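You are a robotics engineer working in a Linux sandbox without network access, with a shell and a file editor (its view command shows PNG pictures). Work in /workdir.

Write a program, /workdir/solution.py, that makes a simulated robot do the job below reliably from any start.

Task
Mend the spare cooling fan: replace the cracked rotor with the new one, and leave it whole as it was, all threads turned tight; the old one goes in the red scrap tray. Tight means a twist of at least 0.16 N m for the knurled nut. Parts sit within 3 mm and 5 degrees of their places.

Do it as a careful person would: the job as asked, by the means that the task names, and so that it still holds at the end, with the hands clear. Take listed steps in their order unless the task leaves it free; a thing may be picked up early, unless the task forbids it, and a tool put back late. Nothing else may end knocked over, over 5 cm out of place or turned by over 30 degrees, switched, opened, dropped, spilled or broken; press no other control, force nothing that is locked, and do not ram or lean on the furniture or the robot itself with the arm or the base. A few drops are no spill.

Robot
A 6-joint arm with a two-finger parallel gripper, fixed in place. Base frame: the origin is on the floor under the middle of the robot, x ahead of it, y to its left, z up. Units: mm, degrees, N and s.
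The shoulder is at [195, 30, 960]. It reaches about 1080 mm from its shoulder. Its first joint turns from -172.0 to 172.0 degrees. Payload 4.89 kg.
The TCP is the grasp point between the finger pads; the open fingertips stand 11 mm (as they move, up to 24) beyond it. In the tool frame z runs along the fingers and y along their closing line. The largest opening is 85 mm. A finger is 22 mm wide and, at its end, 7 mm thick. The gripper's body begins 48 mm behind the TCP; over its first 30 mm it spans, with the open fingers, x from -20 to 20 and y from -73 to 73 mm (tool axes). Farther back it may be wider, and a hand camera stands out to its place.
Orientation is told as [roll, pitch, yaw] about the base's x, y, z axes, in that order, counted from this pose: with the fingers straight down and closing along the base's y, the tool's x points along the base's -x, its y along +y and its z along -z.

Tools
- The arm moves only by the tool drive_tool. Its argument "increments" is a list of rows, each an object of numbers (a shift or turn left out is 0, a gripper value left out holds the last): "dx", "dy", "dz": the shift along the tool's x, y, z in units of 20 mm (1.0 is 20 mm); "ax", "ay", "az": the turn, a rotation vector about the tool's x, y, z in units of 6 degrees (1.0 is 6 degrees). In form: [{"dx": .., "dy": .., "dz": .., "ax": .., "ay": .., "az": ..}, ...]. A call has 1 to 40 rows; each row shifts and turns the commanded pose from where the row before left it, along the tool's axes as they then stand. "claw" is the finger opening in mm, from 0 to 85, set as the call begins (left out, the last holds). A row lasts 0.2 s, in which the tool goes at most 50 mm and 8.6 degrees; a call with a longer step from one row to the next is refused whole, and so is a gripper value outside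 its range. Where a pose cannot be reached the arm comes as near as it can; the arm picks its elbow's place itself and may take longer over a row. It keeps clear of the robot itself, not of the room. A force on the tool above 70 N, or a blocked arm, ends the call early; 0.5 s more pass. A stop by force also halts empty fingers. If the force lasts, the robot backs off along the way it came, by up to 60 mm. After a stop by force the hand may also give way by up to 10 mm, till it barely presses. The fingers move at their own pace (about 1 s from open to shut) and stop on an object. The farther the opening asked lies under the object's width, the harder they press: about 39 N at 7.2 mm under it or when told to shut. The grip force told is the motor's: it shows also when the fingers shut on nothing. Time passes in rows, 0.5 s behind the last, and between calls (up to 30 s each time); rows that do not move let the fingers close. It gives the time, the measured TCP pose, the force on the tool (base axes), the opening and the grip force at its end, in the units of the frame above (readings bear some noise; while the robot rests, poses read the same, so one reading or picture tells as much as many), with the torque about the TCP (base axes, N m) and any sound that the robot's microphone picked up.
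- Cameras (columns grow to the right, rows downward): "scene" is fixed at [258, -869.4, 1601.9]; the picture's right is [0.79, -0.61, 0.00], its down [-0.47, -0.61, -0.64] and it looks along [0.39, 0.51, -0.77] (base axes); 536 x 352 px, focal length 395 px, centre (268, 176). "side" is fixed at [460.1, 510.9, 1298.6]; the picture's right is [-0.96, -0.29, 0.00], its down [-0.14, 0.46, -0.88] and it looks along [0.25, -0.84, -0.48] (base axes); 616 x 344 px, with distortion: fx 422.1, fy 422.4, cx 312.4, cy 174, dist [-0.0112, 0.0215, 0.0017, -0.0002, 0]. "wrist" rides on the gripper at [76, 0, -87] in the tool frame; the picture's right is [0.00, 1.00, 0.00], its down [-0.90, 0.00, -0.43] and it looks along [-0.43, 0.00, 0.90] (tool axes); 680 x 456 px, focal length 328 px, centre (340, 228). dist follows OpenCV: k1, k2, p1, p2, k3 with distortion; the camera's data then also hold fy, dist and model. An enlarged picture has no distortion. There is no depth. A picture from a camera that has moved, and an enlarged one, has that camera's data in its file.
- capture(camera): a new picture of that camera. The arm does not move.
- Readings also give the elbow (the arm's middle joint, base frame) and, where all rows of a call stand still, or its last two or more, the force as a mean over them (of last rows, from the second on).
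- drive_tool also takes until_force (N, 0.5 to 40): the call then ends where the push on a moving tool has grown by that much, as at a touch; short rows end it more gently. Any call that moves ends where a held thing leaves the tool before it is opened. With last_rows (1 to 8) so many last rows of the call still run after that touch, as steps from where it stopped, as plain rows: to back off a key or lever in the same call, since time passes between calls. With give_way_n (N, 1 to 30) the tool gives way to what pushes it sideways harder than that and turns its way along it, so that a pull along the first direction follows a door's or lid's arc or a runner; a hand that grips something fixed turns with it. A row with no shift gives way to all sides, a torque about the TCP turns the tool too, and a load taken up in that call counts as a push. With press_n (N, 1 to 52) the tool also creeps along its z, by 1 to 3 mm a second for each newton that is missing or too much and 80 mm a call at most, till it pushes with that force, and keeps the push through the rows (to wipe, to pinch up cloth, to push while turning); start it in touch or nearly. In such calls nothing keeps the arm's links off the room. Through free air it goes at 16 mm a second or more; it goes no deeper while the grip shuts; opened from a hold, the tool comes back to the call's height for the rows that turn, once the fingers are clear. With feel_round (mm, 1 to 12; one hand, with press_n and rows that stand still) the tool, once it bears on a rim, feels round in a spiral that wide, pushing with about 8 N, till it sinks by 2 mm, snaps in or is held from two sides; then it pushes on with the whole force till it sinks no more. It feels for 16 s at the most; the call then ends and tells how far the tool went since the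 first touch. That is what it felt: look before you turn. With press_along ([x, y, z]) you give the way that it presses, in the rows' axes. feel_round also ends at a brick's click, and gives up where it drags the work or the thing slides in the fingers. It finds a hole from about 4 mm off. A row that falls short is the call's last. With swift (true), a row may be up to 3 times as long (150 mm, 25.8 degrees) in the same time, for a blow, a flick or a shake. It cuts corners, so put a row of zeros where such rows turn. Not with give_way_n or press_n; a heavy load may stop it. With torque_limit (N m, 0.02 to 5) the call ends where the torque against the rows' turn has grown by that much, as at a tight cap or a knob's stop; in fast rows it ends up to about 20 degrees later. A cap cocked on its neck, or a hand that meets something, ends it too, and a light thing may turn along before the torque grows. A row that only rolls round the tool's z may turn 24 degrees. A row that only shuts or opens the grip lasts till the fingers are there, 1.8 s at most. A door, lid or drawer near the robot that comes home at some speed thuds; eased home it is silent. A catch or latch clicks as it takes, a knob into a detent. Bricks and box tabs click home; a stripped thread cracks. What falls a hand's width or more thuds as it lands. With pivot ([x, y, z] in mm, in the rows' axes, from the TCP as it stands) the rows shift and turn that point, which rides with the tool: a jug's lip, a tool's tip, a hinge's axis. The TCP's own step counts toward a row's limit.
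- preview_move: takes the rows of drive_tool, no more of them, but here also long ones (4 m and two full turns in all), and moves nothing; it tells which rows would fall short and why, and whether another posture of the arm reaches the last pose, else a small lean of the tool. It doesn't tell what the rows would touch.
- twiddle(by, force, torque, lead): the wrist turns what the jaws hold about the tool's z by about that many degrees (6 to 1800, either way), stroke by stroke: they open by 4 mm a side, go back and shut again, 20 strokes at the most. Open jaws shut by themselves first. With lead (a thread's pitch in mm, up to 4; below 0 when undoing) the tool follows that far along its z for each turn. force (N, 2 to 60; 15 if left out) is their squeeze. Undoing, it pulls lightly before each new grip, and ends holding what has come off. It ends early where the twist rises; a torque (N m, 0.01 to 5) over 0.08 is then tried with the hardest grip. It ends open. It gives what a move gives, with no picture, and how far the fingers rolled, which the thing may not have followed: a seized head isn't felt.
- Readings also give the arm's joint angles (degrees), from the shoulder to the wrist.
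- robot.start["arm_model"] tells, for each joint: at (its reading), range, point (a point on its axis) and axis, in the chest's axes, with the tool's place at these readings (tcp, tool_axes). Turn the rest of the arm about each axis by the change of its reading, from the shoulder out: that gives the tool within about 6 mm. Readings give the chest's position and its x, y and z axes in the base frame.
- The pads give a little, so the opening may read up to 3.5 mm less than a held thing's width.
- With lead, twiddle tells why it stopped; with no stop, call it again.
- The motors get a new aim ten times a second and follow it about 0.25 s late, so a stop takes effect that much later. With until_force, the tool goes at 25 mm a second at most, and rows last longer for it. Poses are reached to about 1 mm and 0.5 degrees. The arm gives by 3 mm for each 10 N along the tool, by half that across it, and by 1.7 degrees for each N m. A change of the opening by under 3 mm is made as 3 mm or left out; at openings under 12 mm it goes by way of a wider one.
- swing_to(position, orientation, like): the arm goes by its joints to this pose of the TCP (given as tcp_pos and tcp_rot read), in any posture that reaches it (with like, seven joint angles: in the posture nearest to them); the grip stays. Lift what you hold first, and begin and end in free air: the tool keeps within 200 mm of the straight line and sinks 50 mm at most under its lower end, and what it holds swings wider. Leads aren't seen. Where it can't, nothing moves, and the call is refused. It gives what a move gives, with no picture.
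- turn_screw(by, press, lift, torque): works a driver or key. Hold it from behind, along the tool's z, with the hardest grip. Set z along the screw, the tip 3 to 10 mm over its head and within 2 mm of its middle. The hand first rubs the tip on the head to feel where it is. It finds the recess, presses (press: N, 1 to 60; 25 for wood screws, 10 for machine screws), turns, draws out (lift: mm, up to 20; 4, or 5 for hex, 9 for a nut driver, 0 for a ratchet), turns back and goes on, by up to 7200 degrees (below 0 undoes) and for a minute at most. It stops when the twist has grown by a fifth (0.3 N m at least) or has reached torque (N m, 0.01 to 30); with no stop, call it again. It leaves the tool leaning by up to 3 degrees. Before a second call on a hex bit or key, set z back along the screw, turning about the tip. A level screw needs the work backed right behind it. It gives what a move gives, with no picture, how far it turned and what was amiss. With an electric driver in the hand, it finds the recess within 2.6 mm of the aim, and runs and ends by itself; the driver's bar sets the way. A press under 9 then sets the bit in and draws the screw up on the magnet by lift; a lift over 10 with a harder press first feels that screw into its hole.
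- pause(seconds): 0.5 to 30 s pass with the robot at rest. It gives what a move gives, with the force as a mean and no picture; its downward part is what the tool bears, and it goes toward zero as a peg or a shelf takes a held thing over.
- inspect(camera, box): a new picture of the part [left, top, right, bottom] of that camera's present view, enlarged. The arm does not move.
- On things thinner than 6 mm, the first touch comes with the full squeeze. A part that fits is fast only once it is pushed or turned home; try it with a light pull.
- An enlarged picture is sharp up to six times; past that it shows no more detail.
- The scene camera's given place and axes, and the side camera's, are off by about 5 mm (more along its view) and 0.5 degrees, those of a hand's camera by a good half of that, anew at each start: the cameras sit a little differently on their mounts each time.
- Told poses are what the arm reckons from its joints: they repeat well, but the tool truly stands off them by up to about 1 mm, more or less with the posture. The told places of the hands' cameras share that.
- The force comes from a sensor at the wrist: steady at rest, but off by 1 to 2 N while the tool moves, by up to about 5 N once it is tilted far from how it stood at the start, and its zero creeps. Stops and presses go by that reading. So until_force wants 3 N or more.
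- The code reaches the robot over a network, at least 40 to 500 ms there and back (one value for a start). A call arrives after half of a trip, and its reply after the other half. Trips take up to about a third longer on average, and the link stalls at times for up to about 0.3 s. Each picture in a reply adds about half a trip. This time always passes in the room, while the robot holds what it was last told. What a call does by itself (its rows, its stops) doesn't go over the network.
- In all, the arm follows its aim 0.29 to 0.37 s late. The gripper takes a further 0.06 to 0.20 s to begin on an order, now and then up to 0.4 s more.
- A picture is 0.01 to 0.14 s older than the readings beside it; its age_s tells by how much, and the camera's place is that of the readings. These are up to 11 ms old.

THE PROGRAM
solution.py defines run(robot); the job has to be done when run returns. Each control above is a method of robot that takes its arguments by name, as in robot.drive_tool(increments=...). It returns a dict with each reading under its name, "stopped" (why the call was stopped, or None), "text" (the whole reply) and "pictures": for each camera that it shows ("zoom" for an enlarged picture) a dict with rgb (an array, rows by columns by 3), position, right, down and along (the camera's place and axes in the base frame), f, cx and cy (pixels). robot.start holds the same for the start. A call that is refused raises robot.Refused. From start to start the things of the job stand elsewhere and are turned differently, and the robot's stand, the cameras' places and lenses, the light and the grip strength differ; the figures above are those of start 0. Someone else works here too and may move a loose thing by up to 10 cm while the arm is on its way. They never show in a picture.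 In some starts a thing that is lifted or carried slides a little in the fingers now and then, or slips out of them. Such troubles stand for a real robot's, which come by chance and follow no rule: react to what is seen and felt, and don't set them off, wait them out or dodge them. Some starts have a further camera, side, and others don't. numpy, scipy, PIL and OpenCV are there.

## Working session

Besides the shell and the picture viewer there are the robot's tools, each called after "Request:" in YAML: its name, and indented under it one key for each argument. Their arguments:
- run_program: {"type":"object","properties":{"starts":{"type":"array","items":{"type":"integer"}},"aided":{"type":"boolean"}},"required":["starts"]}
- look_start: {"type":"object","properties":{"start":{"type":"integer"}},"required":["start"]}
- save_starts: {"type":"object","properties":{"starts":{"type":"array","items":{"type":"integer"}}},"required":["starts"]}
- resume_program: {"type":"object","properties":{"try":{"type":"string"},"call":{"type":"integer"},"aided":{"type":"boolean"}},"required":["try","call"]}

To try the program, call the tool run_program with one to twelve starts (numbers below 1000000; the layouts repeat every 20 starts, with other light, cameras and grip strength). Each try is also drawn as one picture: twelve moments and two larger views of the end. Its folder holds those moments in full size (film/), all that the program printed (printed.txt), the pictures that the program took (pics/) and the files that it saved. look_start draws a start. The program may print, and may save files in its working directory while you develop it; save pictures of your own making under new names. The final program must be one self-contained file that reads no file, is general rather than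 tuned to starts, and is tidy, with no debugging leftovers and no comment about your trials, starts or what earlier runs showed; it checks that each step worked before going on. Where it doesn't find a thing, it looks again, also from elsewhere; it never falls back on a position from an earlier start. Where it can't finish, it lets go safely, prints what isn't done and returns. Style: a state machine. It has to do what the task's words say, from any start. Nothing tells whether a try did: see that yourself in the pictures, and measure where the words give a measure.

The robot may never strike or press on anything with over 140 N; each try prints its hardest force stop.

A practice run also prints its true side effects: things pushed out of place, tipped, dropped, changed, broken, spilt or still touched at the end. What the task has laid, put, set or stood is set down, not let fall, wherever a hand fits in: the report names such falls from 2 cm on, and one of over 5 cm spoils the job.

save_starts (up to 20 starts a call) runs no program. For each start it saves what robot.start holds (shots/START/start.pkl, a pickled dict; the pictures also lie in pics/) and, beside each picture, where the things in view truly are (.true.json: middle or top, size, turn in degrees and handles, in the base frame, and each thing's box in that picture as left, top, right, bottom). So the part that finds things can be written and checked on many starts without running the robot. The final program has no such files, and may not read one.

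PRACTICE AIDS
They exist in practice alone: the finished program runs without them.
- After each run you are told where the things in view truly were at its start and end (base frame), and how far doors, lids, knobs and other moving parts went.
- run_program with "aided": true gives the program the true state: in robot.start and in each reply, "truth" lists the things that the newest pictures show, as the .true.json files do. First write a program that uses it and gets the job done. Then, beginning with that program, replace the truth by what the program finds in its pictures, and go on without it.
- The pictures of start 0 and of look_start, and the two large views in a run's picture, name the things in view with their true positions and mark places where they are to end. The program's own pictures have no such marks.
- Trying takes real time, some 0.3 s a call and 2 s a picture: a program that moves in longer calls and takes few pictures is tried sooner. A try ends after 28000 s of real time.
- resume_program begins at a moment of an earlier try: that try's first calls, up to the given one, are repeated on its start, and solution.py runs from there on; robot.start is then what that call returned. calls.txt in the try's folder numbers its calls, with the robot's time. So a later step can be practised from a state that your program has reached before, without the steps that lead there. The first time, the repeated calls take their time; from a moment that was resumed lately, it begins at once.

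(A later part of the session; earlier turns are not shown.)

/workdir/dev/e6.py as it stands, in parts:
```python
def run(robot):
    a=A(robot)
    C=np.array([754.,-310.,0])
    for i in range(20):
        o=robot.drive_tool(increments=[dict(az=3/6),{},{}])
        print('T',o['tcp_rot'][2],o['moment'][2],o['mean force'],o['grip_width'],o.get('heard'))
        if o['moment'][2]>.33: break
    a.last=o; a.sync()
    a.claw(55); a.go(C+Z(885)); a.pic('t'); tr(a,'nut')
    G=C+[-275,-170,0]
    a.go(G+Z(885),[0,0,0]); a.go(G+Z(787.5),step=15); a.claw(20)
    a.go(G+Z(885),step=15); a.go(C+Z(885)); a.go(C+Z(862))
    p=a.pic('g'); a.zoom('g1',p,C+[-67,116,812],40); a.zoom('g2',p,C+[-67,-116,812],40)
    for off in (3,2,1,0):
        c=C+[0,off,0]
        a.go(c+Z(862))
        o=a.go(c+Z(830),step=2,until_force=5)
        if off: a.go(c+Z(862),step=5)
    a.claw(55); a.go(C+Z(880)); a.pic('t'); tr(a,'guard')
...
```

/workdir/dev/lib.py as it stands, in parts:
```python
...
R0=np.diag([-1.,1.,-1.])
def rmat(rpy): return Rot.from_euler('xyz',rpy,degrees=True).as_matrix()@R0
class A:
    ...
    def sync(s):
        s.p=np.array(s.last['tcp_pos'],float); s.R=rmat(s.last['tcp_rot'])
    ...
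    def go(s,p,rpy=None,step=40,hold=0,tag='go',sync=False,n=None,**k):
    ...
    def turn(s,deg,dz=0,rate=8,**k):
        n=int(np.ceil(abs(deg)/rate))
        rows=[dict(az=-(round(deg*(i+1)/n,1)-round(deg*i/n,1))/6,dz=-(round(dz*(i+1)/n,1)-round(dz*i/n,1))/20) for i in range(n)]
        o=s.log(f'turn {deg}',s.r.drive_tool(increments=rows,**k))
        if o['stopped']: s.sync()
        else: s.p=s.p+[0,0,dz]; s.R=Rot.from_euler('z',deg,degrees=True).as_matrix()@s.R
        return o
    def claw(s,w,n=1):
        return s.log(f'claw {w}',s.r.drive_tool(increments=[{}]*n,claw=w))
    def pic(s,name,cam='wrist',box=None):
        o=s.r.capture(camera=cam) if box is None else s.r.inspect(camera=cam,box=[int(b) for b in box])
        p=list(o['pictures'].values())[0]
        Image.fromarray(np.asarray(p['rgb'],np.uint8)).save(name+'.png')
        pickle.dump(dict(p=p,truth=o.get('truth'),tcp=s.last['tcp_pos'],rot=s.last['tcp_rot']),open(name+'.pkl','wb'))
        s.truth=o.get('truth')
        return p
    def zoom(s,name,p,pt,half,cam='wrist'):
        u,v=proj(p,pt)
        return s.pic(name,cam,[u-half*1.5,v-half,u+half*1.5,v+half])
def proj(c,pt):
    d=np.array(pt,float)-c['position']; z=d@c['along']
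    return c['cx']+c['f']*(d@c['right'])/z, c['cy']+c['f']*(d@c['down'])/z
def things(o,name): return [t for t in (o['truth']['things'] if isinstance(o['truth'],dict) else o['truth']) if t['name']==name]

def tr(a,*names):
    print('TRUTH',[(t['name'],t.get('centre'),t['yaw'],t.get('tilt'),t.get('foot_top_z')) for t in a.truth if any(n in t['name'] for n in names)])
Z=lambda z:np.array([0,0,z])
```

View /workdir/v/a.png

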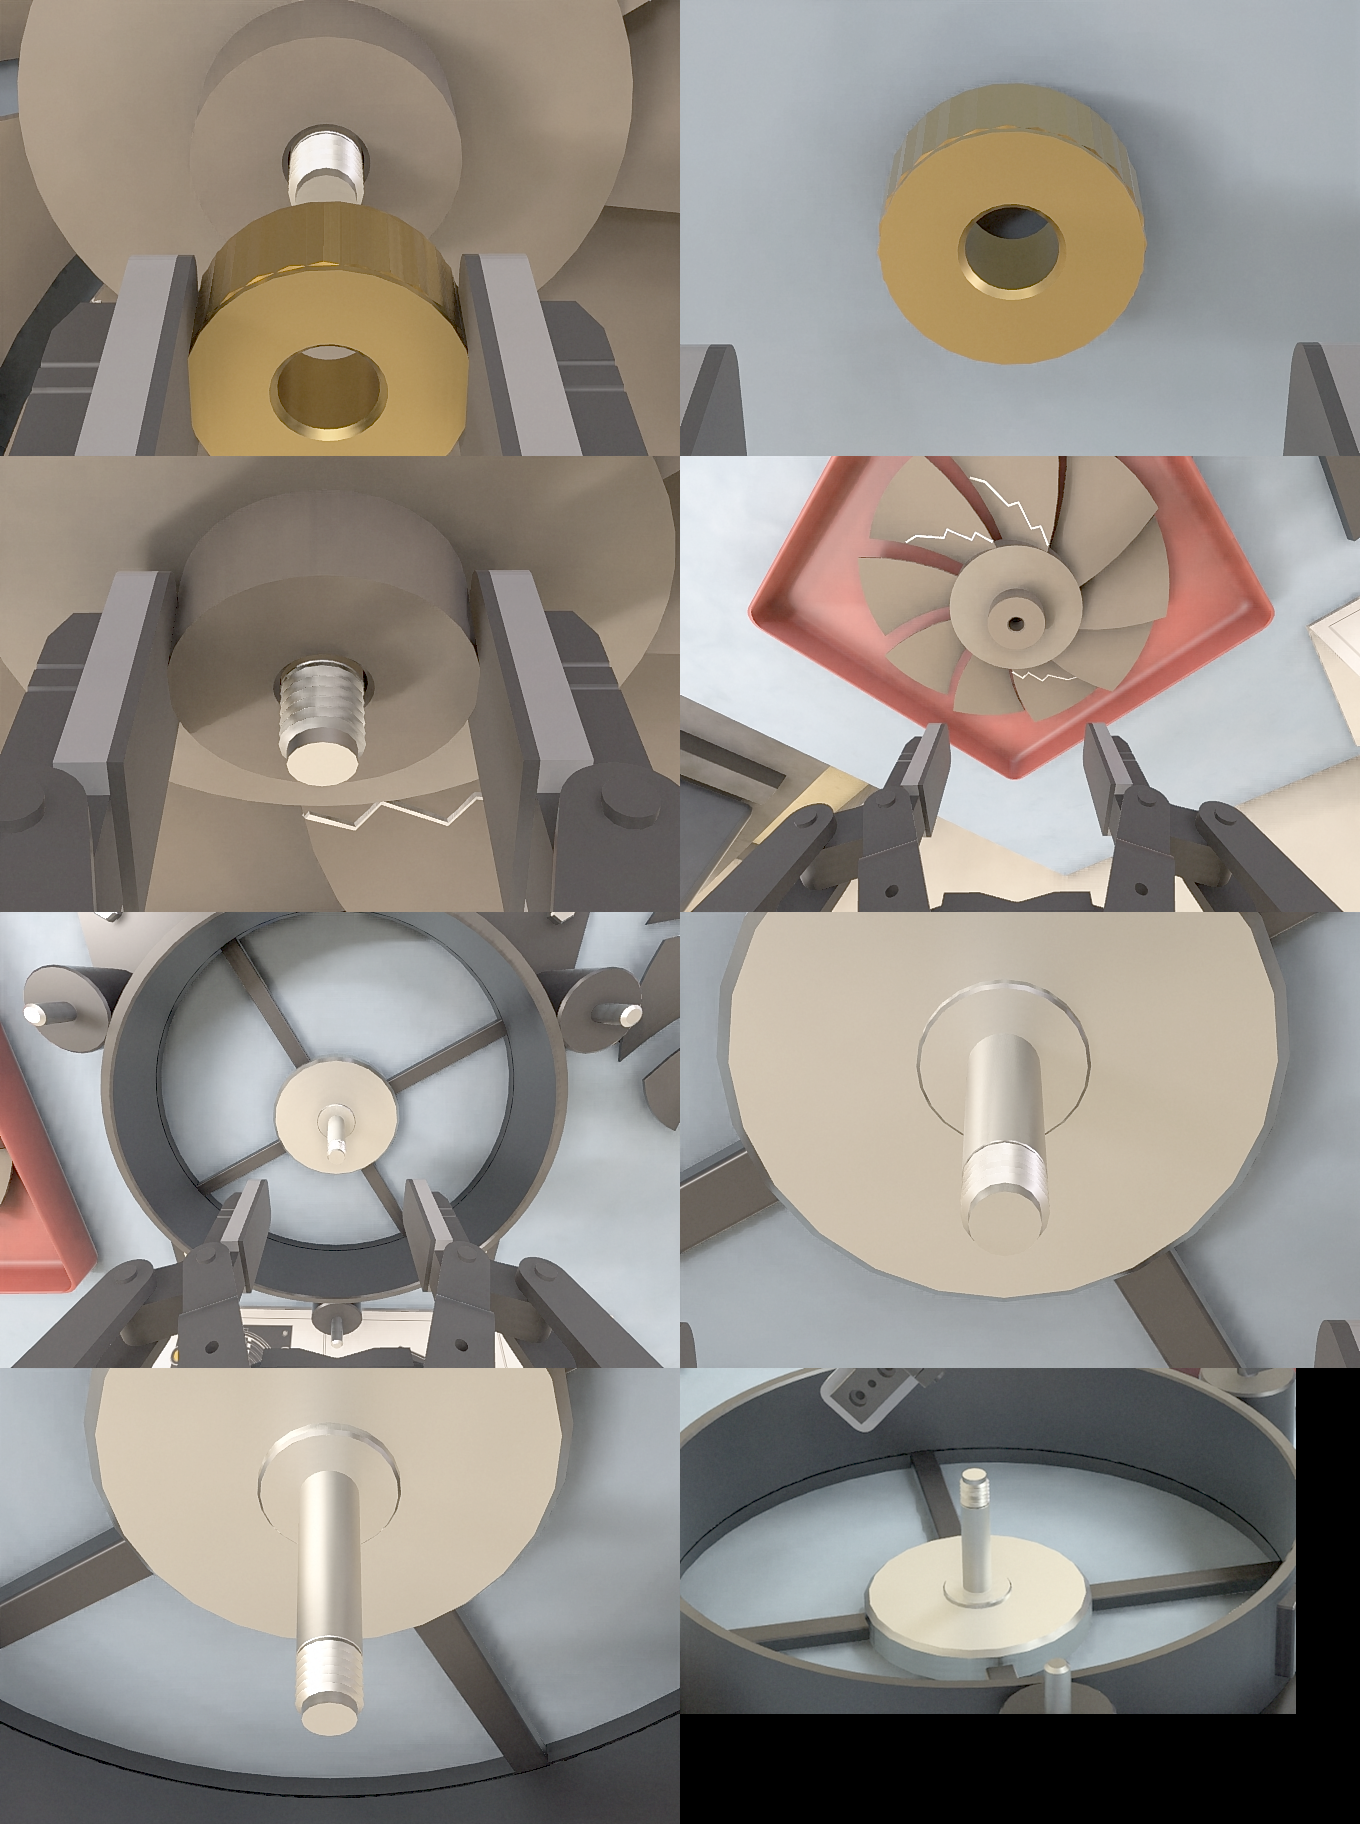

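```bash
cd /workdir; python3 - <<'EOF'
s=open('dev/lib.py').read()
s=s.replace("        u,v=proj(p,pt)\n","        u,v=proj(p,pt); H,W=p['rgb'].shape[:2]; u=np.clip(u,half*1.5,W-half*1.5); v=np.clip(v,half,H-half)\n")
open('dev/lib.py','w').write(s)
s=open('dev/e6.py').read()
s=s.replace("tr(a,'nut')\n","tr(a,'nut'); a.sync()\n").replace(">.33",">.25")
s=s.replace("a.go(G+Z(885),[0,0,0]);","a.go(G+Z(885),[0,0,0],hold=2);a.go(G+Z(885),[0,0,0],sync=True);")
open('dev/e6.py','w').write(s)
EOF
cat dev/lib.py dev/e6.py > solution.py
```

```text
(no output)
```

Request:
resume_program:
  try: "008_start0"
  call: 270
  aided: true

```text
start 0: the program ran to its end; ended at 612 s after 89 calls; force stops 0; side effects: none; picture: runs/010_start0/film.png
truly, at the start (base frame, mm): new rotor middle [666.0, -43.0, 757.0], turned -70.0 degrees; wire guard middle [770.0, -310.0, 808.0], turned -90.0 degrees; knurled nut middle [754.0, -310.0, 795.0], turned -90.0 degrees; retaining cap middle [888.0, -310.0, 809.0], turned -90.0 degrees; retaining cap middle [687.0, -194.0, 809.0], turned -90.0 degrees; retaining cap middle [687.0, -426.0, 809.0], turned -90.0 degrees; cracked rotor middle [754.0, -310.0, 771.0], turned -90.0 degrees; red scrap tray top [754.0, -630.0, 744.0], turned -90.0 degrees
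truly, at the end (base frame, mm): new rotor middle [754.0, -310.0, 771.0], turned -68.0 degrees; wire guard middle [769.0, -310.0, 808.0], turned -90.0 degrees; knurled nut middle [754.0, -310.0, 795.0], turned 160.0 degrees; retaining cap middle [888.0, -310.0, 810.0], turned -88.0 degrees; retaining cap middle [687.0, -194.0, 810.0], turned -90.0 degrees; retaining cap middle [687.0, -426.0, 809.0], turned -90.0 degrees; cracked rotor middle [755.0, -628.0, 761.0], turned -90.0 degrees; red scrap tray top [754.0, -630.0, 744.0], turned -90.0 degrees; leaflet middle [1035.0, -273.0, 873.0], turned -92.0 degrees
3] [-0.1, 0.0, -0.1] F [-2.0, -2.8, 2.2] M [0.0, 0.0, 0.02] g 22.1 36.9 j6 -29.2 |  
claw 45 t 588.6 [888.8, -310.1, 832.2] [-0.1, 0.0, -0.1] F [0.4, -0.3, 0.0] M [0.04, 0.08, 0.01] g 44.7 0.0 j6 -29.1 |  ['mean force: [-0.05, -0.68, 0.46]']
go [ 888. -310.  880.] t 589.7 [888.6, -309.9, 879.7] [-0.1, 0.0, -0.1] F [0.4, -0.7, -0.4] M [0.12, 0.08, 0.02] g 44.3 0.0 j6 -29.1 |  
go [ 554. -210.  880.] t 592.6 [554.0, -209.3, 880.3] [0.1, -0.2, -0.1] F [0.5, -0.3, 0.5] M [0.05, 0.08, -0.01] g 40.3 0.1 j6 -37.4 |  
go [ 554. -210.  778.] t 594.7 [554.8, -209.5, 777.5] [0.2, 0.1, -0.1] F [0.3, -0.8, 0.1] M [0.12, 0.05, 0.0] g 40.3 0.2 j6 -37.4 |  
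claw 10 t 596.6 [554.8, -209.5, 777.7] [0.2, 0.0, -0.1] F [0.1, -0.6, 0.4] M [0.08, 0.04, 0.01] g 21.6 38.9 j6 -37.4 |  ['mean force: [0.29, -0.65, 0.36]']
go [ 554. -210.  880.] t 598.0 [554.6, -209.5, 880.4] [0.2, 0.1, -0.1] F [0.1, -0.8, -0.4] M [0.13, 0.01, 0.0] g 21.6 39.0 j6 -37.4 |  
go [ 687. -194.  880.] t 600.5 [687.6, -193.4, 880.3] [0.0, 0.2, -60.0] F [0.2, -0.2, -0.2] M [0.04, 0.05, 0.02] g 21.6 38.9 j6 31.1 |  
go [ 687. -194.  862.] t 601.4 [687.4, -193.3, 862.4] [0.0, 0.2, -59.9] F [0.0, -0.8, 0.3] M [0.12, 0.02, 0.02] g 21.6 38.4 j6 31.0 |  
go [ 687. -194.  828.] t 604.4 [687.5, -193.6, 844.6] [-0.1, 0.2, -59.9] F [0.3, -1.5, -0.5] M [0.09, 0.15, 0.01] g 21.6 38.8 j6 31.0 | stopped in row 12: the force on the tool changed by as much as was asked; the commanded pose now lies on the row's line, as far along as the tool got 
go [ 687.  -194.   840.6] t 605.9 [687.0, -194.3, 842.0] [-0.2, 0.1, -59.9] F [-1.3, -2.1, 0.5] M [-0.01, 0.14, 0.01] g 21.6 38.8 j6 31.0 |  ['mean force: [-1.42, -1.17, 5.94]']
go [ 687.  -194.   836.6] t 607.4 [687.0, -194.3, 837.3] [-0.2, 0.1, -59.9] F [-2.4, -2.4, 1.3] M [-0.02, 0.13, 0.01] g 21.6 39.4 j6 31.0 |  ['mean force: [-2.23, -2.3, 1.2]']
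go [ 687. -194.  832.] t 608.5 [687.1, -194.2, 833.3] [-0.2, 0.1, -59.9] F [-2.7, -2.3, 2.7] M [-0.05, 0.11, 0.01] g 21.6 38.5 j6 31.0 |  
claw 45 t 610.2 [686.9, -194.3, 833.4] [-0.1, 0.1, -59.9] F [0.4, -0.5, 0.6] M [0.07, 0.08, 0.01] g 44.7 0.0 j6 30.9 |  ['mean force: [0.16, -0.51, 0.49]']
go [ 687. -194.  880.] t 611.3 [687.5, -193.8, 879.9] [0.0, 0.1, -59.9] F [0.3, -1.0, -0.3] M [0.15, 0.06, 0.0] g 44.7 0.1 j6 31.0 |  
TRUTH [('retaining cap', [888.0, -310.0, 810.0], -88.0, 0, [795.0, 824.0]), ('retaining cap', [687.0, -194.0, 810.0], -90.0, 0, [795.0, 824.0]), ('retaining cap', [687.0, -426.0, 809.0], -90.0, 0, [794.0, 823.0])]
```

```bash
cd /workdir/runs/010_start0; grep -v "^\[{" printed.txt | grep -v "^T \|^[0-9]\| 862. \] t\| 88[05].\] t\| 862.\] t" | sed 's/stopped in row.*got//; s/M \[.*g / g /' | cut -c1-200 | head -28
```

```text
claw 55 t 488.7 [753.1, -311.5, 815.0] [0.2, 0.1, 47.5] F [0.3, -0.3, 0.2]  g 55.2 0.0 j6 -81.8 |  ['mean force: [0.11, -0.36, 0.21]']
TRUTH [('knurled nut', [754.0, -310.0, 795.0], 160.0, 0, [788.0, 802.0])]
go [ 479.  -480.   787.5] t 496.2 [478.9, -479.5, 787.4] [0.4, 0.0, 0.2] F [0.3, -0.3, 0.0]  g 55.2 0.0 j6 -61.2 |  
claw 20 t 497.7 [479.0, -479.7, 787.5] [0.4, 0.0, 0.2] F [0.0, 0.0, 0.1]  g 39.9 39.0 j6 -61.2 |  ['mean force: [0.11, -0.29, 0.59]']
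go [ 754. -307.  830.] t 507.2 [754.6, -306.9, 855.7] [0.3, 0.0, 0.2] F [0.4, -0.4, -1.5]  g 39.9 38.9 j6 -34.2 |  
go [ 754. -308.  830.] t 511.1 [754.7, -308.2, 855.7] [0.3, 0.1, 0.2] F [0.3, -0.4, -1.8]  g 39.9 38.8 j6 -34.3 |  
go [ 754. -309.  830.] t 515.3 [754.7, -310.0, 853.6] [0.0, 0.0, 0.0] F [0.0, -3.1, -2.7]  g 39.9 38.7 j6 -34.2 |  
go [ 754. -310.  830.] t 519.5 [754.8, -310.2, 853.7] [0.2, -0.1, 0.1] F [0.2, -0.8, -2.2]  g 39.9 38.6 j6 -34.3 |  
claw 55 t 520.9 [754.0, -309.8, 853.6] [0.2, -0.1, 0.1] F [0.4, -0.4, -0.4]  g 55.2 0.2 j6 -34.4 |  ['mean force: [0.36, -0.52, -0.77]']
TRUTH [('wire guard', [769.0, -310.0, 808.0], -90.0, 0, [790.0, 827.0])]
go [ 554. -290.  778.] t 526.1 [554.0, -289.7, 777.4] [0.3, 0.0, 0.1] F [0.3, -0.2, -0.1]  g 39.9 0.1 j6 -44.1 |  
claw 10 t 528.1 [554.0, -289.6, 777.7] [0.2, -0.1, 0.1] F [0.3, 0.0, 0.4]  g 21.6 37.8 j6 -44.1 |  ['mean force: [0.32, -0.2, 0.26]']
go [ 687. -423.  828.] t 535.5 [687.2, -422.7, 845.4] [-0.1, 0.0, 59.7] F [0.1, -0.8, 0.5]  g 21.6 38.4 j6 -103.9 |  
go [ 687. -424.  828.] t 541.0 [686.8, -424.5, 844.4] [-0.2, 0.1, 59.7] F [0.2, -1.3, 0.2]  g 21.6 38.2 j6 -104.0 |  
go [ 687. -425.  828.] t 546.4 [687.3, -425.2, 844.0] [-0.1, 0.1, 59.7] F [0.3, -1.6, 0.8]  g 21.6 38.7 j6 -104.0 |  
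go [ 687. -426.  828.] t 552.8 [687.1, -425.7, 833.0] [-0.1, 0.0, 59.7] F [0.2, -0.3, 0.4]  g 21.6 38.4 j6 -104.1 |  
go [ 687.  -426.   831.8] t 554.3 [687.1, -425.7, 832.9] [-0.2, 0.0, 59.7] F [0.3, -0.6, 2.6]  g 21.6 38.8 j6 -104.1 |  ['mean force: [0.13, -0.48, 2.45]']
go [ 687.  -426.   830.6] t 555.8 [687.1, -425.8, 832.8] [-0.2, 0.1, 59.7] F [-0.1, -0.3, 4.6]  g 21.6 38.6 j6 -104.1 |  ['mean force: [-0.11, -0.3, 4.53]']
go [ 687.  -426.   829.4] t 557.3 [687.3, -426.0, 832.7] [-0.2, 0.1, 59.7] F [-0.4, 0.0, 8.2]  g 21.6 38.4 j6 -104.1 |  ['mean force: [-0.58, 0.16, 8.0]']
go [ 687.  -426.   828.2] t 558.9 [686.5, -426.0, 831.9] [0.0, 0.0, 59.7] F [-2.3, 0.7, 9.2]  g 21.6 38.2 j6 -104.1 |  ['mean force: [-2.15, 0.55, 9.29]', 'heard: snap']
go [ 687. -426.  827.] t 560.4 [686.5, -426.0, 831.9] [0.0, 0.1, 59.8] F [-2.8, -1.0, 10.8]  g 21.6 38.7 j6 -104.1 |  ['mean force: [-2.87, -0.89, 10.7]']
go [ 687.  -426.   825.8] t 561.9 [686.5, -426.0, 831.8] [-0.1, 0.1, 59.7] F [-3.4, -0.6, 12.5]  g 21.6 38.6 j6 -104.1 |  ['mean force: [-3.27, -0.63, 12.56]']
go [ 687.  -426.   824.6] t 563.5 [686.5, -426.0, 831.7] [-0.1, 0.1, 59.7] F [-3.4, 0.0, 14.8]  g 21.6 38.1 j6 -104.0 |  ['mean force: [-3.54, -0.22, 14.65]']
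go [ 687.  -426.   823.4] t 565.0 [686.5, -426.0, 831.7] [-0.1, 0.1, 59.7] F [-3.9, 0.1, 16.6]  g 21.6 38.3 j6 -104.0 |  ['mean force: [-4.03, 0.15, 16.54]']
go [ 687. -426.  832.] t 565.9 [686.5, -426.0, 831.7] [-0.1, 0.1, 59.7] F [-1.4, -2.7, 1.0]  g 21.6 38.9 j6 -104.0 |  
claw 45 t 567.5 [686.6, -425.9, 831.6] [-0.1, -0.2, 60.0] F [0.5, -0.4, 0.2]  g 44.7 0.0 j6 -104.5 |  ['mean force: [-0.07, -1.01, 0.45]']
go [ 494. -250.  778.] t 573.6 [494.2, -249.7, 777.9] [0.1, 0.0, -0.1] F [0.5, -0.3, 0.4]  g 39.9 0.1 j6 -45.4 |  
claw 10 t 575.1 [494.2, -249.6, 778.1] [0.1, -0.1, -0.1] F [0.2, -0.4, 0.4]  g 22.1 37.9 j6 -45.4 |  ['mean force: [0.35, -0.15, 0.52]']
```

```bash
cd /workdir; cat > dev/e7.py <<'EOF'
class Lost(Exception): pass
def run(robot):
    a=A(robot)
    try: job(a,robot)
    except Lost as e:
        print('LOST',e)
        a.sync(); a.go([a.p[0],a.p[1],930],[0,0,0],claw=85); a.pic('lost'); a.pic('lost_scene','scene'); tr(a,'')
def job(a,robot):
    T0=robot.start['truth']
    C=np.array(things(robot.start,'wire guard')[0]['handles'][0])*[1,1,0]
    def free(p,rpy=None,**k):
        R=a.R if rpy is None else rmat(rpy); rpy=Rot.from_matrix(R@R0).as_euler('xyz',degrees=True)
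        o=chk(a.go(p,rpy,hold=2,**k))
        if np.linalg.norm(o['tcp_pos']-np.array(p))>.8 or Rot.from_matrix(rmat(o['tcp_rot'])@R.T).magnitude()>.008: o=chk(a.go(p,rpy,sync=True,hold=2))
        return o
    def chk(o):
        if 'left the tool' in o['text']: raise Lost(o['text'])
        return o
    def near(name,pos):
        c=[t for t in a.truth if t['name']==name and 'centre' in t or t['name']==name and 'tray' in name]
        if not c: raise Lost('not seen '+name)
        f=lambda t:np.array(t['handles'][0] if 'handles' in t else t.get('centre') or t['top'])*[1,1,0]
        t=min(c,key=lambda t:np.linalg.norm(f(t)-pos))
        if np.linalg.norm(f(t)-pos)>4: print('MOVED',name,pos,f(t),t['yaw'],t.get('tilt'))
        return f(t),t
    def hand(tag,name,half=70):
        c=np.array(a.last['tcp_pos'])
        p=a.pic(tag) if name=='wire guard' else a.pic(tag,box=[340-half*1.5,285-half,340+half*1.5,285+half])
        ts=[t for t in a.truth if t['name']==name]
        if ts:
            t=min(ts,key=lambda t:np.linalg.norm(t['centre']-c))
            print('HAND',tag,np.round((t['handles'][0] if 'handles' in t else t['centre'])-c,1),t['tilt'],t['yaw'],a.last['grip_width'],a.last['grip_force'])
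    def find(tag,name,pos,z,half,w):
        for k in range(3):
            free(pos+Z(890),[0,0,0],claw=w); a.pic(f'{tag}_far{k}')
            pos,t=near(name,pos)
            free(pos+Z(z+55)); p=a.pic(f'{tag}_near{k}')
            q,t=near(name,pos)
            if np.linalg.norm(q-pos)<2: break
            pos=q
        a.zoom(f'{tag}_z',p,pos+Z(z-8),half)
        return pos,t
    def down(pos,z,w):
        free(pos+Z(z+14)); chk(a.go(pos+Z(z-8),step=3,until_force=3.5)); a.claw(w); free(pos+Z(880))
    def insert(pos,z,top,push):
        free(pos+Z(top))
        for k in range(5):
            o=chk(a.go(pos+Z(z-3),step=3,until_force=6))
            if o['tcp_pos'][2]<z+3: break
            z1=o['tcp_pos'][2]
            o=a.go(a.p-Z(4),hold=3)
            if o['tcp_pos'][2]>z1-1: break
        if o['tcp_pos'][2]>z+8: raise Lost('stuck')
        if push: o=a.go(a.p-Z(push),step=2,hold=2); a.go(a.p+Z(push-1))
    for i,(d,y) in enumerate([((0,0,950),0),((0,0,930),110),((0,0,930),-110),((20,0,900),0)]):
        free(C+d,[0,0,y],claw=85); a.pic(f'cal{i}')
    for i,(d,y) in enumerate([((-170,200,1080),20),((-170,-250,1080),20),((-100,-250,1080),0),((-100,200,1080),0)]):
        free(C+d,[0,y,0]); a.pic(f'sur{i}')
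    caps=[(C+[-67,-116,0],60,C+[-200,20,0]),(C+[134,0,0],0,C+[-270,50,0]),(C+[-67,116,0],-60,C+[-200,100,0])]
    free(C+Z(900),[0,0,0])
    for i,(c,yaw,park) in enumerate(caps):
        free(c+Z(880),[0,0,yaw],claw=45)
        p=a.pic(f'cap{i}'); a.zoom(f'cap{i}_z',p,c+Z(808),45)
        free(c+Z(832),step=15); a.claw(5); chk(a.go(c+Z(845),step=3)); free(c+Z(880),step=15)
        hand(f'hcap{i}a','retaining cap')
        free(park+Z(880),[0,0,0]); free(park+Z(800)); hand(f'hcap{i}b','retaining cap'); down(park,778,40)
    free(C+Z(880),claw=55); free(C+Z(837),step=15); a.claw(20); chk(a.go(C+Z(860),step=4)); free(C+Z(885)); hand('hga','wire guard')
    G=C+[-275,-180,0]; free(G+Z(885)); free(G+Z(815)); hand('hgb','wire guard'); down(G,787,55)
    find('nut0','knurled nut',C,802,50,45); free(C+Z(814),step=15); yaw=0
    j=a.last['joint angles'][-1]; lo=round(j-160)
    for k in range(12):
        a.claw(42); a.turn(lo-yaw,rate=20); a.claw(15)
        z0=a.turn(312,1.3)['tcp_pos'][2]; yaw=lo+312
        if k<6: continue
        o=chk(a.go(a.p+Z(3),hold=3))
        if o['tcp_pos'][2]-z0>2: break
        a.go(a.p-Z(3))
    else: raise Lost('nut on')
    free(C+Z(860),step=10); a.turn(-yaw,rate=15); hand('hna','knurled nut')
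    N=C+[-200,-390,0]; free(N+Z(860),[0,0,0]); free(N+Z(790)); hand('hnb','knurled nut'); down(N,766,50)
    T=C+[0,-320,0]; free(T+[-90,40,930]); a.pic('tray'); T,_=near('red scrap tray',T)
    R=rmat([0,-12,-45]); off=-R[:,2]*22.7; off[2]=0
    find('old','cracked rotor',C,788,90,55)
    free(C+off+Z(860),[0,-12,-45]); free(C+off+Z(800),step=15); a.claw(20); chk(a.go(C+off+Z(850),step=5)); free(C+off+Z(875)); hand('hoa','cracked rotor',130)
    free(T+off+Z(875)); hand('hob','cracked rotor',130); down(T+off,789,55); a.pic('tray1')
    free(C+Z(890),[0,0,0]); a.pic('empty')
    W=np.array(things(robot.start,'new rotor')[0]['handles'][0])*[1,1,0]
    W,_=find('new','new rotor',W,774,100,55); free(W+Z(785),step=15); a.claw(20); free(W+Z(875),step=15); hand('hra','new rotor',130)
    free(C+Z(875)); hand('hrb','new rotor',130); insert(C,799,856,0); a.claw(55); free(C+Z(880)); a.pic('newon')
    N,_=find('nut1','knurled nut',N,754,50,50); free(N+Z(766),step=15); a.claw(15); free(N+Z(860)); hand('hnc','knurled nut'); free(C+Z(860)); a.turn(yaw,rate=15); hand('hnd','knurled nut')
    insert(C,822,838,0); a.go(a.p-Z(2),hold=3)
    for k in range(10):
        o=a.turn(-312,-1.3,torque_limit=.15)
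        if o['stopped']: break
        if k==0: a.go(a.p+Z(2))
        a.claw(42); a.turn(312,rate=20); a.claw(15)
    print('STROKES',k); m=[]
    for i in range(20):
        o=robot.drive_tool(increments=[dict(az=2/6),{},{}]); m.append(o['moment'][2])
        if o['moment'][2]>.33: break
    print('TORQ',m); a.last=o; a.sync(); a.claw(50); free(C+Z(880)); a.pic('nuton')
    G,t=find('guard','wire guard',G,777,100,55); y=t['yaw']+90; free(G+Z(787),[0,0,y],step=15); a.claw(20); free(G+Z(885),step=15); hand('hgc','wire guard')
    free(C+Z(885),[0,0,0]); hand('hgd','wire guard'); insert(C,837,868,0); a.claw(55); free(C+Z(880)); a.pic('guardon')
    for i,(c,yaw,park) in enumerate(caps):
        park,_=find(f'pcap{i}','retaining cap',park,769,45,40); free(park+Z(778),step=15); a.claw(5); free(park+Z(880)); hand(f'hcap{i}c','retaining cap')
        free(c+Z(880),[0,0,yaw]); hand(f'hcap{i}d','retaining cap'); insert(c,832,858,10); a.claw(45); free(c+Z(880))
    free(C+Z(950),[0,0,0],claw=85); a.pic('end'); print('DONE')
EOF
cat dev/lib.py dev/e7.py > solution.py
cat >> solution.py <<'EOF'
import builtins
_f=open('log.txt','w')
def print(*a): builtins.print(*a,file=_f,flush=True)
EOF
```

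```text
(no output)
```

Request:
run_program:
  starts: [1,2,3,4,5,6,7,8,9,10,12,15]
  aided: true

```text
start 1: the program ran to its end; ended at 308 s after 149 calls; force stops 0; side effects: none; picture: runs/011_start1/film.png
truly, at the start (base frame, mm): new rotor middle [562.0, 48.0, 757.0], turned -117.0 degrees; wire guard middle [670.0, -310.0, 808.0], turned -90.0 degrees; knurled nut middle [654.0, -310.0, 795.0], turned -90.0 degrees; retaining cap middle [788.0, -310.0, 809.0], turned -90.0 degrees; retaining cap middle [587.0, -194.0, 809.0], turned -90.0 degrees; retaining cap middle [587.0, -426.0, 809.0], turned -90.0 degrees; cracked rotor middle [654.0, -310.0, 771.0], turned -90.0 degrees; red scrap tray top [654.0, -630.0, 744.0], turned -90.0 degrees
truly, at the end (base frame, mm): new rotor middle [562.0, 48.0, 757.0], turned -117.0 degrees; wire guard middle [394.0, -490.0, 758.0], turned -90.0 degrees; knurled nut middle [454.0, -700.0, 747.0], turned -157.0 degrees; retaining cap middle [384.0, -260.0, 754.0], turned -90.0 degrees; retaining cap middle [454.0, -209.0, 754.0], turned -29.0 degrees; retaining cap middle [454.0, -290.0, 754.0], turned -150.0 degrees; cracked rotor middle [654.0, -309.0, 771.0], turned -90.0 degrees; red scrap tray top [654.0, -630.0, 744.0], turned -90.0 degrees; leaflet middle [931.0, -269.0, 873.0], turned -85.0 degrees; red scrap tray middle [654.0, -630.0, 755.0], turned -90.0 degrees

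start 2: the program ran to its end; ended at 600 s after 329 calls; force stops 0; side effects: none; picture: runs/011_start2/film.png
truly, at the start (base frame, mm): new rotor middle [516.0, -62.0, 757.0], turned -132.0 degrees; wire guard middle [620.0, -360.0, 808.0], turned -90.0 degrees; knurled nut middle [604.0, -360.0, 795.0], turned -90.0 degrees; retaining cap middle [738.0, -360.0, 809.0], turned -90.0 degrees; retaining cap middle [537.0, -244.0, 809.0], turned -90.0 degrees; retaining cap middle [537.0, -476.0, 809.0], turned -90.0 degrees; cracked rotor middle [604.0, -360.0, 771.0], turned -90.0 degrees; red scrap tray top [604.0, -680.0, 744.0], turned -90.0 degrees
truly, at the end (base frame, mm): new rotor middle [604.0, -359.0, 771.0], turned -132.0 degrees; wire guard middle [619.0, -359.0, 808.0], turned -90.0 degrees; retaining cap middle [738.0, -360.0, 809.0], turned -90.0 degrees; retaining cap middle [537.0, -244.0, 809.0], turned -90.0 degrees; retaining cap middle [537.0, -476.0, 809.0], turned -91.0 degrees; cracked rotor middle [604.0, -680.0, 761.0], turned -89.0 degrees; red scrap tray top [604.0, -680.0, 744.0], turned -90.0 degrees; leaflet middle [892.0, -440.0, 873.0], turned -90.0 degrees; red scrap tray middle [604.0, -680.0, 755.0], turned -90.0 degrees

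start 3: the program ran to its end; ended at 308 s after 159 calls; force stops 0; side effects: none; picture: runs/011_start3/film.png
truly, at the start (base frame, mm): new rotor middle [569.0, 149.0, 757.0], turned -148.0 degrees; wire guard middle [620.0, -160.0, 808.0], turned -90.0 degrees; retaining cap middle [738.0, -160.0, 809.0], turned -90.0 degrees; retaining cap middle [537.0, -44.0, 809.0], turned -90.0 degrees; retaining cap middle [537.0, -276.0, 809.0], turned -90.0 degrees; cracked rotor middle [604.0, -160.0, 771.0], turned -90.0 degrees; red scrap tray top [604.0, -480.0, 744.0], turned -90.0 degrees; leaflet middle [877.0, -136.0, 873.0], turned -88.0 degrees
truly, at the end (base frame, mm): new rotor middle [569.0, 149.0, 757.0], turned -148.0 degrees; wire guard middle [345.0, -341.0, 758.0], turned -90.0 degrees; knurled nut middle [403.0, -550.0, 747.0], turned 166.0 degrees; retaining cap middle [333.0, -110.0, 754.0], turned -91.0 degrees; retaining cap middle [404.0, -60.0, 754.0], turned -29.0 degrees; retaining cap middle [404.0, -140.0, 754.0], turned -150.0 degrees; cracked rotor middle [612.0, -228.0, 808.0], turned -78.0 degrees; red scrap tray top [604.0, -480.0, 744.0], turned -90.0 degrees; red scrap tray middle [604.0, -480.0, 755.0], turned -90.0 degrees; leaflet middle [877.0, -136.0, 873.0], turned -88.0 degrees

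start 4: the program ran to its end; ended at 626 s after 324 calls; force stops 0; side effects: none; picture: runs/011_start4/film.png
truly, at the start (base frame, mm): new rotor middle [728.0, 83.0, 757.0], turned -154.0 degrees; wire guard middle [720.0, -260.0, 808.0], turned -90.0 degrees; knurled nut middle [704.0, -260.0, 795.0], turned -90.0 degrees; retaining cap middle [838.0, -260.0, 809.0], turned -90.0 degrees; retaining cap middle [637.0, -144.0, 809.0], turned -90.0 degrees; retaining cap middle [637.0, -376.0, 809.0], turned -90.0 degrees; cracked rotor middle [704.0, -260.0, 771.0], turned -90.0 degrees; red scrap tray top [704.0, -580.0, 744.0], turned -90.0 degrees; red scrap tray middle [704.0, -580.0, 755.0], turned -90.0 degrees
truly, at the end (base frame, mm): new rotor middle [704.0, -260.0, 771.0], turned -157.0 degrees; wire guard middle [719.0, -260.0, 808.0], turned -90.0 degrees; retaining cap middle [838.0, -260.0, 809.0], turned -90.0 degrees; retaining cap middle [637.0, -144.0, 809.0], turned -90.0 degrees; retaining cap middle [637.0, -376.0, 809.0], turned -90.0 degrees; cracked rotor middle [704.0, -580.0, 761.0], turned -90.0 degrees; red scrap tray top [704.0, -580.0, 744.0], turned -90.0 degrees; leaflet middle [987.0, -256.0, 873.0], turned -88.0 degrees; red scrap tray middle [704.0, -580.0, 755.0], turned -90.0 degrees

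start 5: the program ran to its end; ended at 660 s after 313 calls; force stops 0; side effects: none; picture: runs/011_start5/film.png
truly, at the start (base frame, mm): new rotor middle [582.0, -30.0, 757.0], turned 85.0 degrees; wire guard middle [770.0, -310.0, 808.0], turned -90.0 degrees; retaining cap middle [888.0, -310.0, 809.0], turned -90.0 degrees; retaining cap middle [687.0, -194.0, 809.0], turned -90.0 degrees; retaining cap middle [687.0, -426.0, 809.0], turned -90.0 degrees; cracked rotor middle [754.0, -310.0, 771.0], turned -90.0 degrees; red scrap tray top [754.0, -630.0, 744.0], turned -90.0 degrees
truly, at the end (base frame, mm): new rotor middle [754.0, -310.0, 771.0], turned 85.0 degrees; wire guard middle [770.0, -310.0, 808.0], turned -90.0 degrees; retaining cap middle [888.0, -310.0, 809.0], turned -91.0 degrees; retaining cap middle [687.0, -194.0, 809.0], turned -90.0 degrees; retaining cap middle [687.0, -426.0, 809.0], turned -90.0 degrees; cracked rotor middle [754.0, -629.0, 761.0], turned -90.0 degrees; red scrap tray top [754.0, -630.0, 744.0], turned -90.0 degrees; leaflet middle [1034.0, -349.0, 873.0], turned -94.0 degrees; red scrap tray middle [754.0, -630.0, 755.0], turned -90.0 degrees

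start 6: the program ran to its end; ended at 573 s after 322 calls; force stops 0; side effects: none; picture: runs/011_start6/film.png
truly, at the start (base frame, mm): new rotor middle [604.0, 138.0, 757.0], turned 138.0 degrees; wire guard middle [670.0, -210.0, 808.0], turned -90.0 degrees; knurled nut middle [654.0, -210.0, 795.0], turned -90.0 degrees; retaining cap middle [788.0, -210.0, 809.0], turned -90.0 degrees; retaining cap middle [587.0, -94.0, 809.0], turned -90.0 degrees; retaining cap middle [587.0, -326.0, 809.0], turned -90.0 degrees; cracked rotor middle [654.0, -210.0, 771.0], turned -90.0 degrees; red scrap tray top [654.0, -530.0, 744.0], turned -90.0 degrees
truly, at the end (base frame, mm): new rotor middle [655.0, -210.0, 771.0], turned 139.0 degrees; wire guard middle [670.0, -210.0, 808.0], turned -90.0 degrees; retaining cap middle [788.0, -210.0, 809.0], turned -90.0 degrees; retaining cap middle [587.0, -94.0, 809.0], turned -90.0 degrees; retaining cap middle [587.0, -326.0, 809.0], turned -90.0 degrees; cracked rotor middle [655.0, -529.0, 761.0], turned -90.0 degrees; red scrap tray top [654.0, -530.0, 744.0], turned -90.0 degrees; leaflet middle [923.0, -215.0, 873.0], turned -90.0 degrees; red scrap tray middle [654.0, -530.0, 755.0], turned -90.0 degrees

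start 7: the program ran to its end; ended at 573 s after 279 calls; force stops 0; side effects: none; picture: runs/011_start7/film.png
truly, at the start (base frame, mm): new rotor middle [597.0, 83.0, 757.0], turned 48.0 degrees; wire guard middle [620.0, -210.0, 808.0], turned -90.0 degrees; knurled nut middle [604.0, -210.0, 795.0], turned -90.0 degrees; retaining cap middle [738.0, -210.0, 809.0], turned -90.0 degrees; retaining cap middle [537.0, -94.0, 809.0], turned -90.0 degrees; retaining cap middle [537.0, -326.0, 809.0], turned -90.0 degrees; cracked rotor middle [604.0, -210.0, 771.0], turned -90.0 degrees; red scrap tray top [604.0, -530.0, 744.0], turned -90.0 degrees
truly, at the end (base frame, mm): new rotor middle [604.0, -210.0, 771.0], turned 48.0 degrees; wire guard middle [345.0, -390.0, 758.0], turned -89.0 degrees; knurled nut middle [604.0, -210.0, 795.0], turned -67.0 degrees; retaining cap middle [334.0, -160.0, 754.0], turned -91.0 degrees; retaining cap middle [405.0, -110.0, 754.0], turned -30.0 degrees; retaining cap middle [404.0, -191.0, 754.0], turned -150.0 degrees; cracked rotor middle [605.0, -530.0, 761.0], turned -90.0 degrees; red scrap tray top [604.0, -530.0, 744.0], turned -90.0 degrees; red scrap tray middle [604.0, -530.0, 755.0], turned -90.0 degrees

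start 8: the program ran to its end; ended at 638 s after 316 calls; force stops 0; side effects: none; picture: runs/011_start8/film.png
truly, at the start (base frame, mm): new rotor middle [512.0, 130.0, 757.0], turned 178.0 degrees; wire guard middle [720.0, -260.0, 808.0], turned -90.0 degrees; knurled nut middle [704.0, -260.0, 795.0], turned -90.0 degrees; retaining cap middle [838.0, -260.0, 809.0], turned -90.0 degrees; retaining cap middle [637.0, -144.0, 809.0], turned -90.0 degrees; retaining cap middle [637.0, -376.0, 809.0], turned -90.0 degrees; cracked rotor middle [704.0, -260.0, 771.0], turned -90.0 degrees; red scrap tray top [704.0, -580.0, 744.0], turned -90.0 degrees
truly, at the end (base frame, mm): new rotor middle [705.0, -260.0, 771.0], turned 178.0 degrees; wire guard middle [720.0, -260.0, 808.0], turned -90.0 degrees; retaining cap middle [838.0, -260.0, 809.0], turned -90.0 degrees; retaining cap middle [637.0, -144.0, 809.0], turned -90.0 degrees; retaining cap middle [637.0, -376.0, 809.0], turned -90.0 degrees; cracked rotor middle [705.0, -580.0, 761.0], turned -90.0 degrees; red scrap tray top [704.0, -580.0, 744.0], turned -90.0 degrees; leaflet middle [985.0, -265.0, 873.0], turned -89.0 degrees; red scrap tray middle [704.0, -580.0, 755.0], turned -90.0 degrees

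start 9: the program ran to its end; ended at 642 s after 319 calls; force stops 0; side effects: none; picture: runs/011_start9/film.png
truly, at the start (base frame, mm): new rotor middle [566.0, -6.0, 757.0], turned -80.0 degrees; wire guard middle [670.0, -310.0, 808.0], turned -90.0 degrees; knurled nut middle [654.0, -310.0, 795.0], turned -90.0 degrees; retaining cap middle [788.0, -310.0, 809.0], turned -90.0 degrees; retaining cap middle [587.0, -194.0, 809.0], turned -90.0 degrees; retaining cap middle [587.0, -426.0, 809.0], turned -90.0 degrees; cracked rotor middle [654.0, -310.0, 771.0], turned -90.0 degrees; red scrap tray top [654.0, -630.0, 744.0], turned -90.0 degrees
truly, at the end (base frame, mm): new rotor middle [654.0, -309.0, 771.0], turned -79.0 degrees; wire guard middle [670.0, -310.0, 808.0], turned -90.0 degrees; knurled nut middle [654.0, -310.0, 795.0], turned -45.0 degrees; retaining cap middle [788.0, -310.0, 809.0], turned -90.0 degrees; retaining cap middle [587.0, -194.0, 809.0], turned -90.0 degrees; retaining cap middle [587.0, -426.0, 809.0], turned -90.0 degrees; cracked rotor middle [654.0, -630.0, 761.0], turned -90.0 degrees; red scrap tray top [654.0, -630.0, 744.0], turned -90.0 degrees; leaflet middle [919.0, -356.0, 873.0], turned -91.0 degrees; red scrap tray middle [654.0, -630.0, 755.0], turned -90.0 degrees

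start 10: the program ran to its end; ended at 410 s after 187 calls; force stops 0; side effects: none; picture: runs/011_start10/film.png
truly, at the start (base frame, mm): new rotor middle [871.0, 195.0, 757.0], turned 6.0 degrees; wire guard middle [770.0, -160.0, 808.0], turned -90.0 degrees; knurled nut middle [754.0, -160.0, 795.0], turned -90.0 degrees; retaining cap middle [888.0, -160.0, 809.0], turned -90.0 degrees; retaining cap middle [687.0, -44.0, 809.0], turned -90.0 degrees; retaining cap middle [687.0, -276.0, 809.0], turned -90.0 degrees; cracked rotor middle [754.0, -160.0, 771.0], turned -90.0 degrees; red scrap tray top [754.0, -480.0, 744.0], turned -90.0 degrees
truly, at the end (base frame, mm): new rotor middle [791.0, 193.0, 757.0], turned 10.0 degrees; wire guard middle [496.0, -340.0, 758.0], turned -90.0 degrees; knurled nut middle [554.0, -550.0, 747.0], turned 113.0 degrees; retaining cap middle [484.0, -109.0, 754.0], turned -90.0 degrees; retaining cap middle [555.0, -59.0, 754.0], turned -30.0 degrees; retaining cap middle [553.0, -140.0, 754.0], turned -150.0 degrees; cracked rotor middle [754.0, -480.0, 761.0], turned -95.0 degrees; red scrap tray top [754.0, -480.0, 744.0], turned -90.0 degrees; leaflet middle [1052.0, -160.0, 873.0], turned -91.0 degrees

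start 12: the program ran to its end; ended at 621 s after 318 calls; force stops 0; side effects: none; picture: runs/011_start12/film.png
truly, at the start (base frame, mm): new rotor middle [755.0, 89.0, 757.0], turned -155.0 degrees; wire guard middle [770.0, -210.0, 808.0], turned -90.0 degrees; knurled nut middle [754.0, -210.0, 795.0], turned -90.0 degrees; retaining cap middle [888.0, -210.0, 809.0], turned -90.0 degrees; retaining cap middle [687.0, -94.0, 809.0], turned -90.0 degrees; retaining cap middle [687.0, -326.0, 809.0], turned -90.0 degrees; cracked rotor middle [754.0, -210.0, 771.0], turned -90.0 degrees; red scrap tray top [754.0, -530.0, 744.0], turned -90.0 degrees
truly, at the end (base frame, mm): new rotor middle [754.0, -210.0, 771.0], turned -157.0 degrees; wire guard middle [770.0, -210.0, 808.0], turned -90.0 degrees; knurled nut middle [754.0, -210.0, 795.0], turned -78.0 degrees; retaining cap middle [888.0, -210.0, 809.0], turned -89.0 degrees; retaining cap middle [687.0, -94.0, 809.0], turned -90.0 degrees; retaining cap middle [687.0, -326.0, 809.0], turned -90.0 degrees; cracked rotor middle [754.0, -530.0, 761.0], turned -89.0 degrees; red scrap tray top [754.0, -530.0, 744.0], turned -90.0 degrees; leaflet middle [1034.0, -153.0, 873.0], turned -86.0 degrees; red scrap tray middle [754.0, -530.0, 755.0], turned -90.0 degrees

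start 15: the program ran to its end; ended at 699 s after 321 calls; force stops 0; side effects: none; picture: runs/011_start15/film.png
truly, at the start (base frame, mm): new rotor middle [567.0, 140.0, 757.0], turned 76.0 degrees; wire guard middle [620.0, -160.0, 808.0], turned -90.0 degrees; knurled nut middle [604.0, -160.0, 795.0], turned -90.0 degrees; retaining cap middle [738.0, -160.0, 809.0], turned -90.0 degrees; retaining cap middle [537.0, -44.0, 809.0], turned -90.0 degrees; retaining cap middle [537.0, -276.0, 809.0], turned -90.0 degrees; cracked rotor middle [604.0, -160.0, 771.0], turned -90.0 degrees; red scrap tray top [604.0, -480.0, 744.0], turned -90.0 degrees; red scrap tray middle [604.0, -480.0, 755.0], turned -90.0 degrees
truly, at the end (base frame, mm): new rotor middle [604.0, -160.0, 771.0], turned 76.0 degrees; wire guard middle [620.0, -160.0, 808.0], turned -90.0 degrees; retaining cap middle [738.0, -160.0, 809.0], turned -90.0 degrees; retaining cap middle [537.0, -44.0, 809.0], turned -90.0 degrees; retaining cap middle [537.0, -276.0, 809.0], turned -90.0 degrees; cracked rotor middle [605.0, -480.0, 761.0], turned -89.0 degrees; red scrap tray top [604.0, -480.0, 744.0], turned -90.0 degrees; leaflet middle [887.0, -198.0, 873.0], turned -93.0 degrees; red scrap tray middle [604.0, -480.0, 755.0], turned -90.0 degrees
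```

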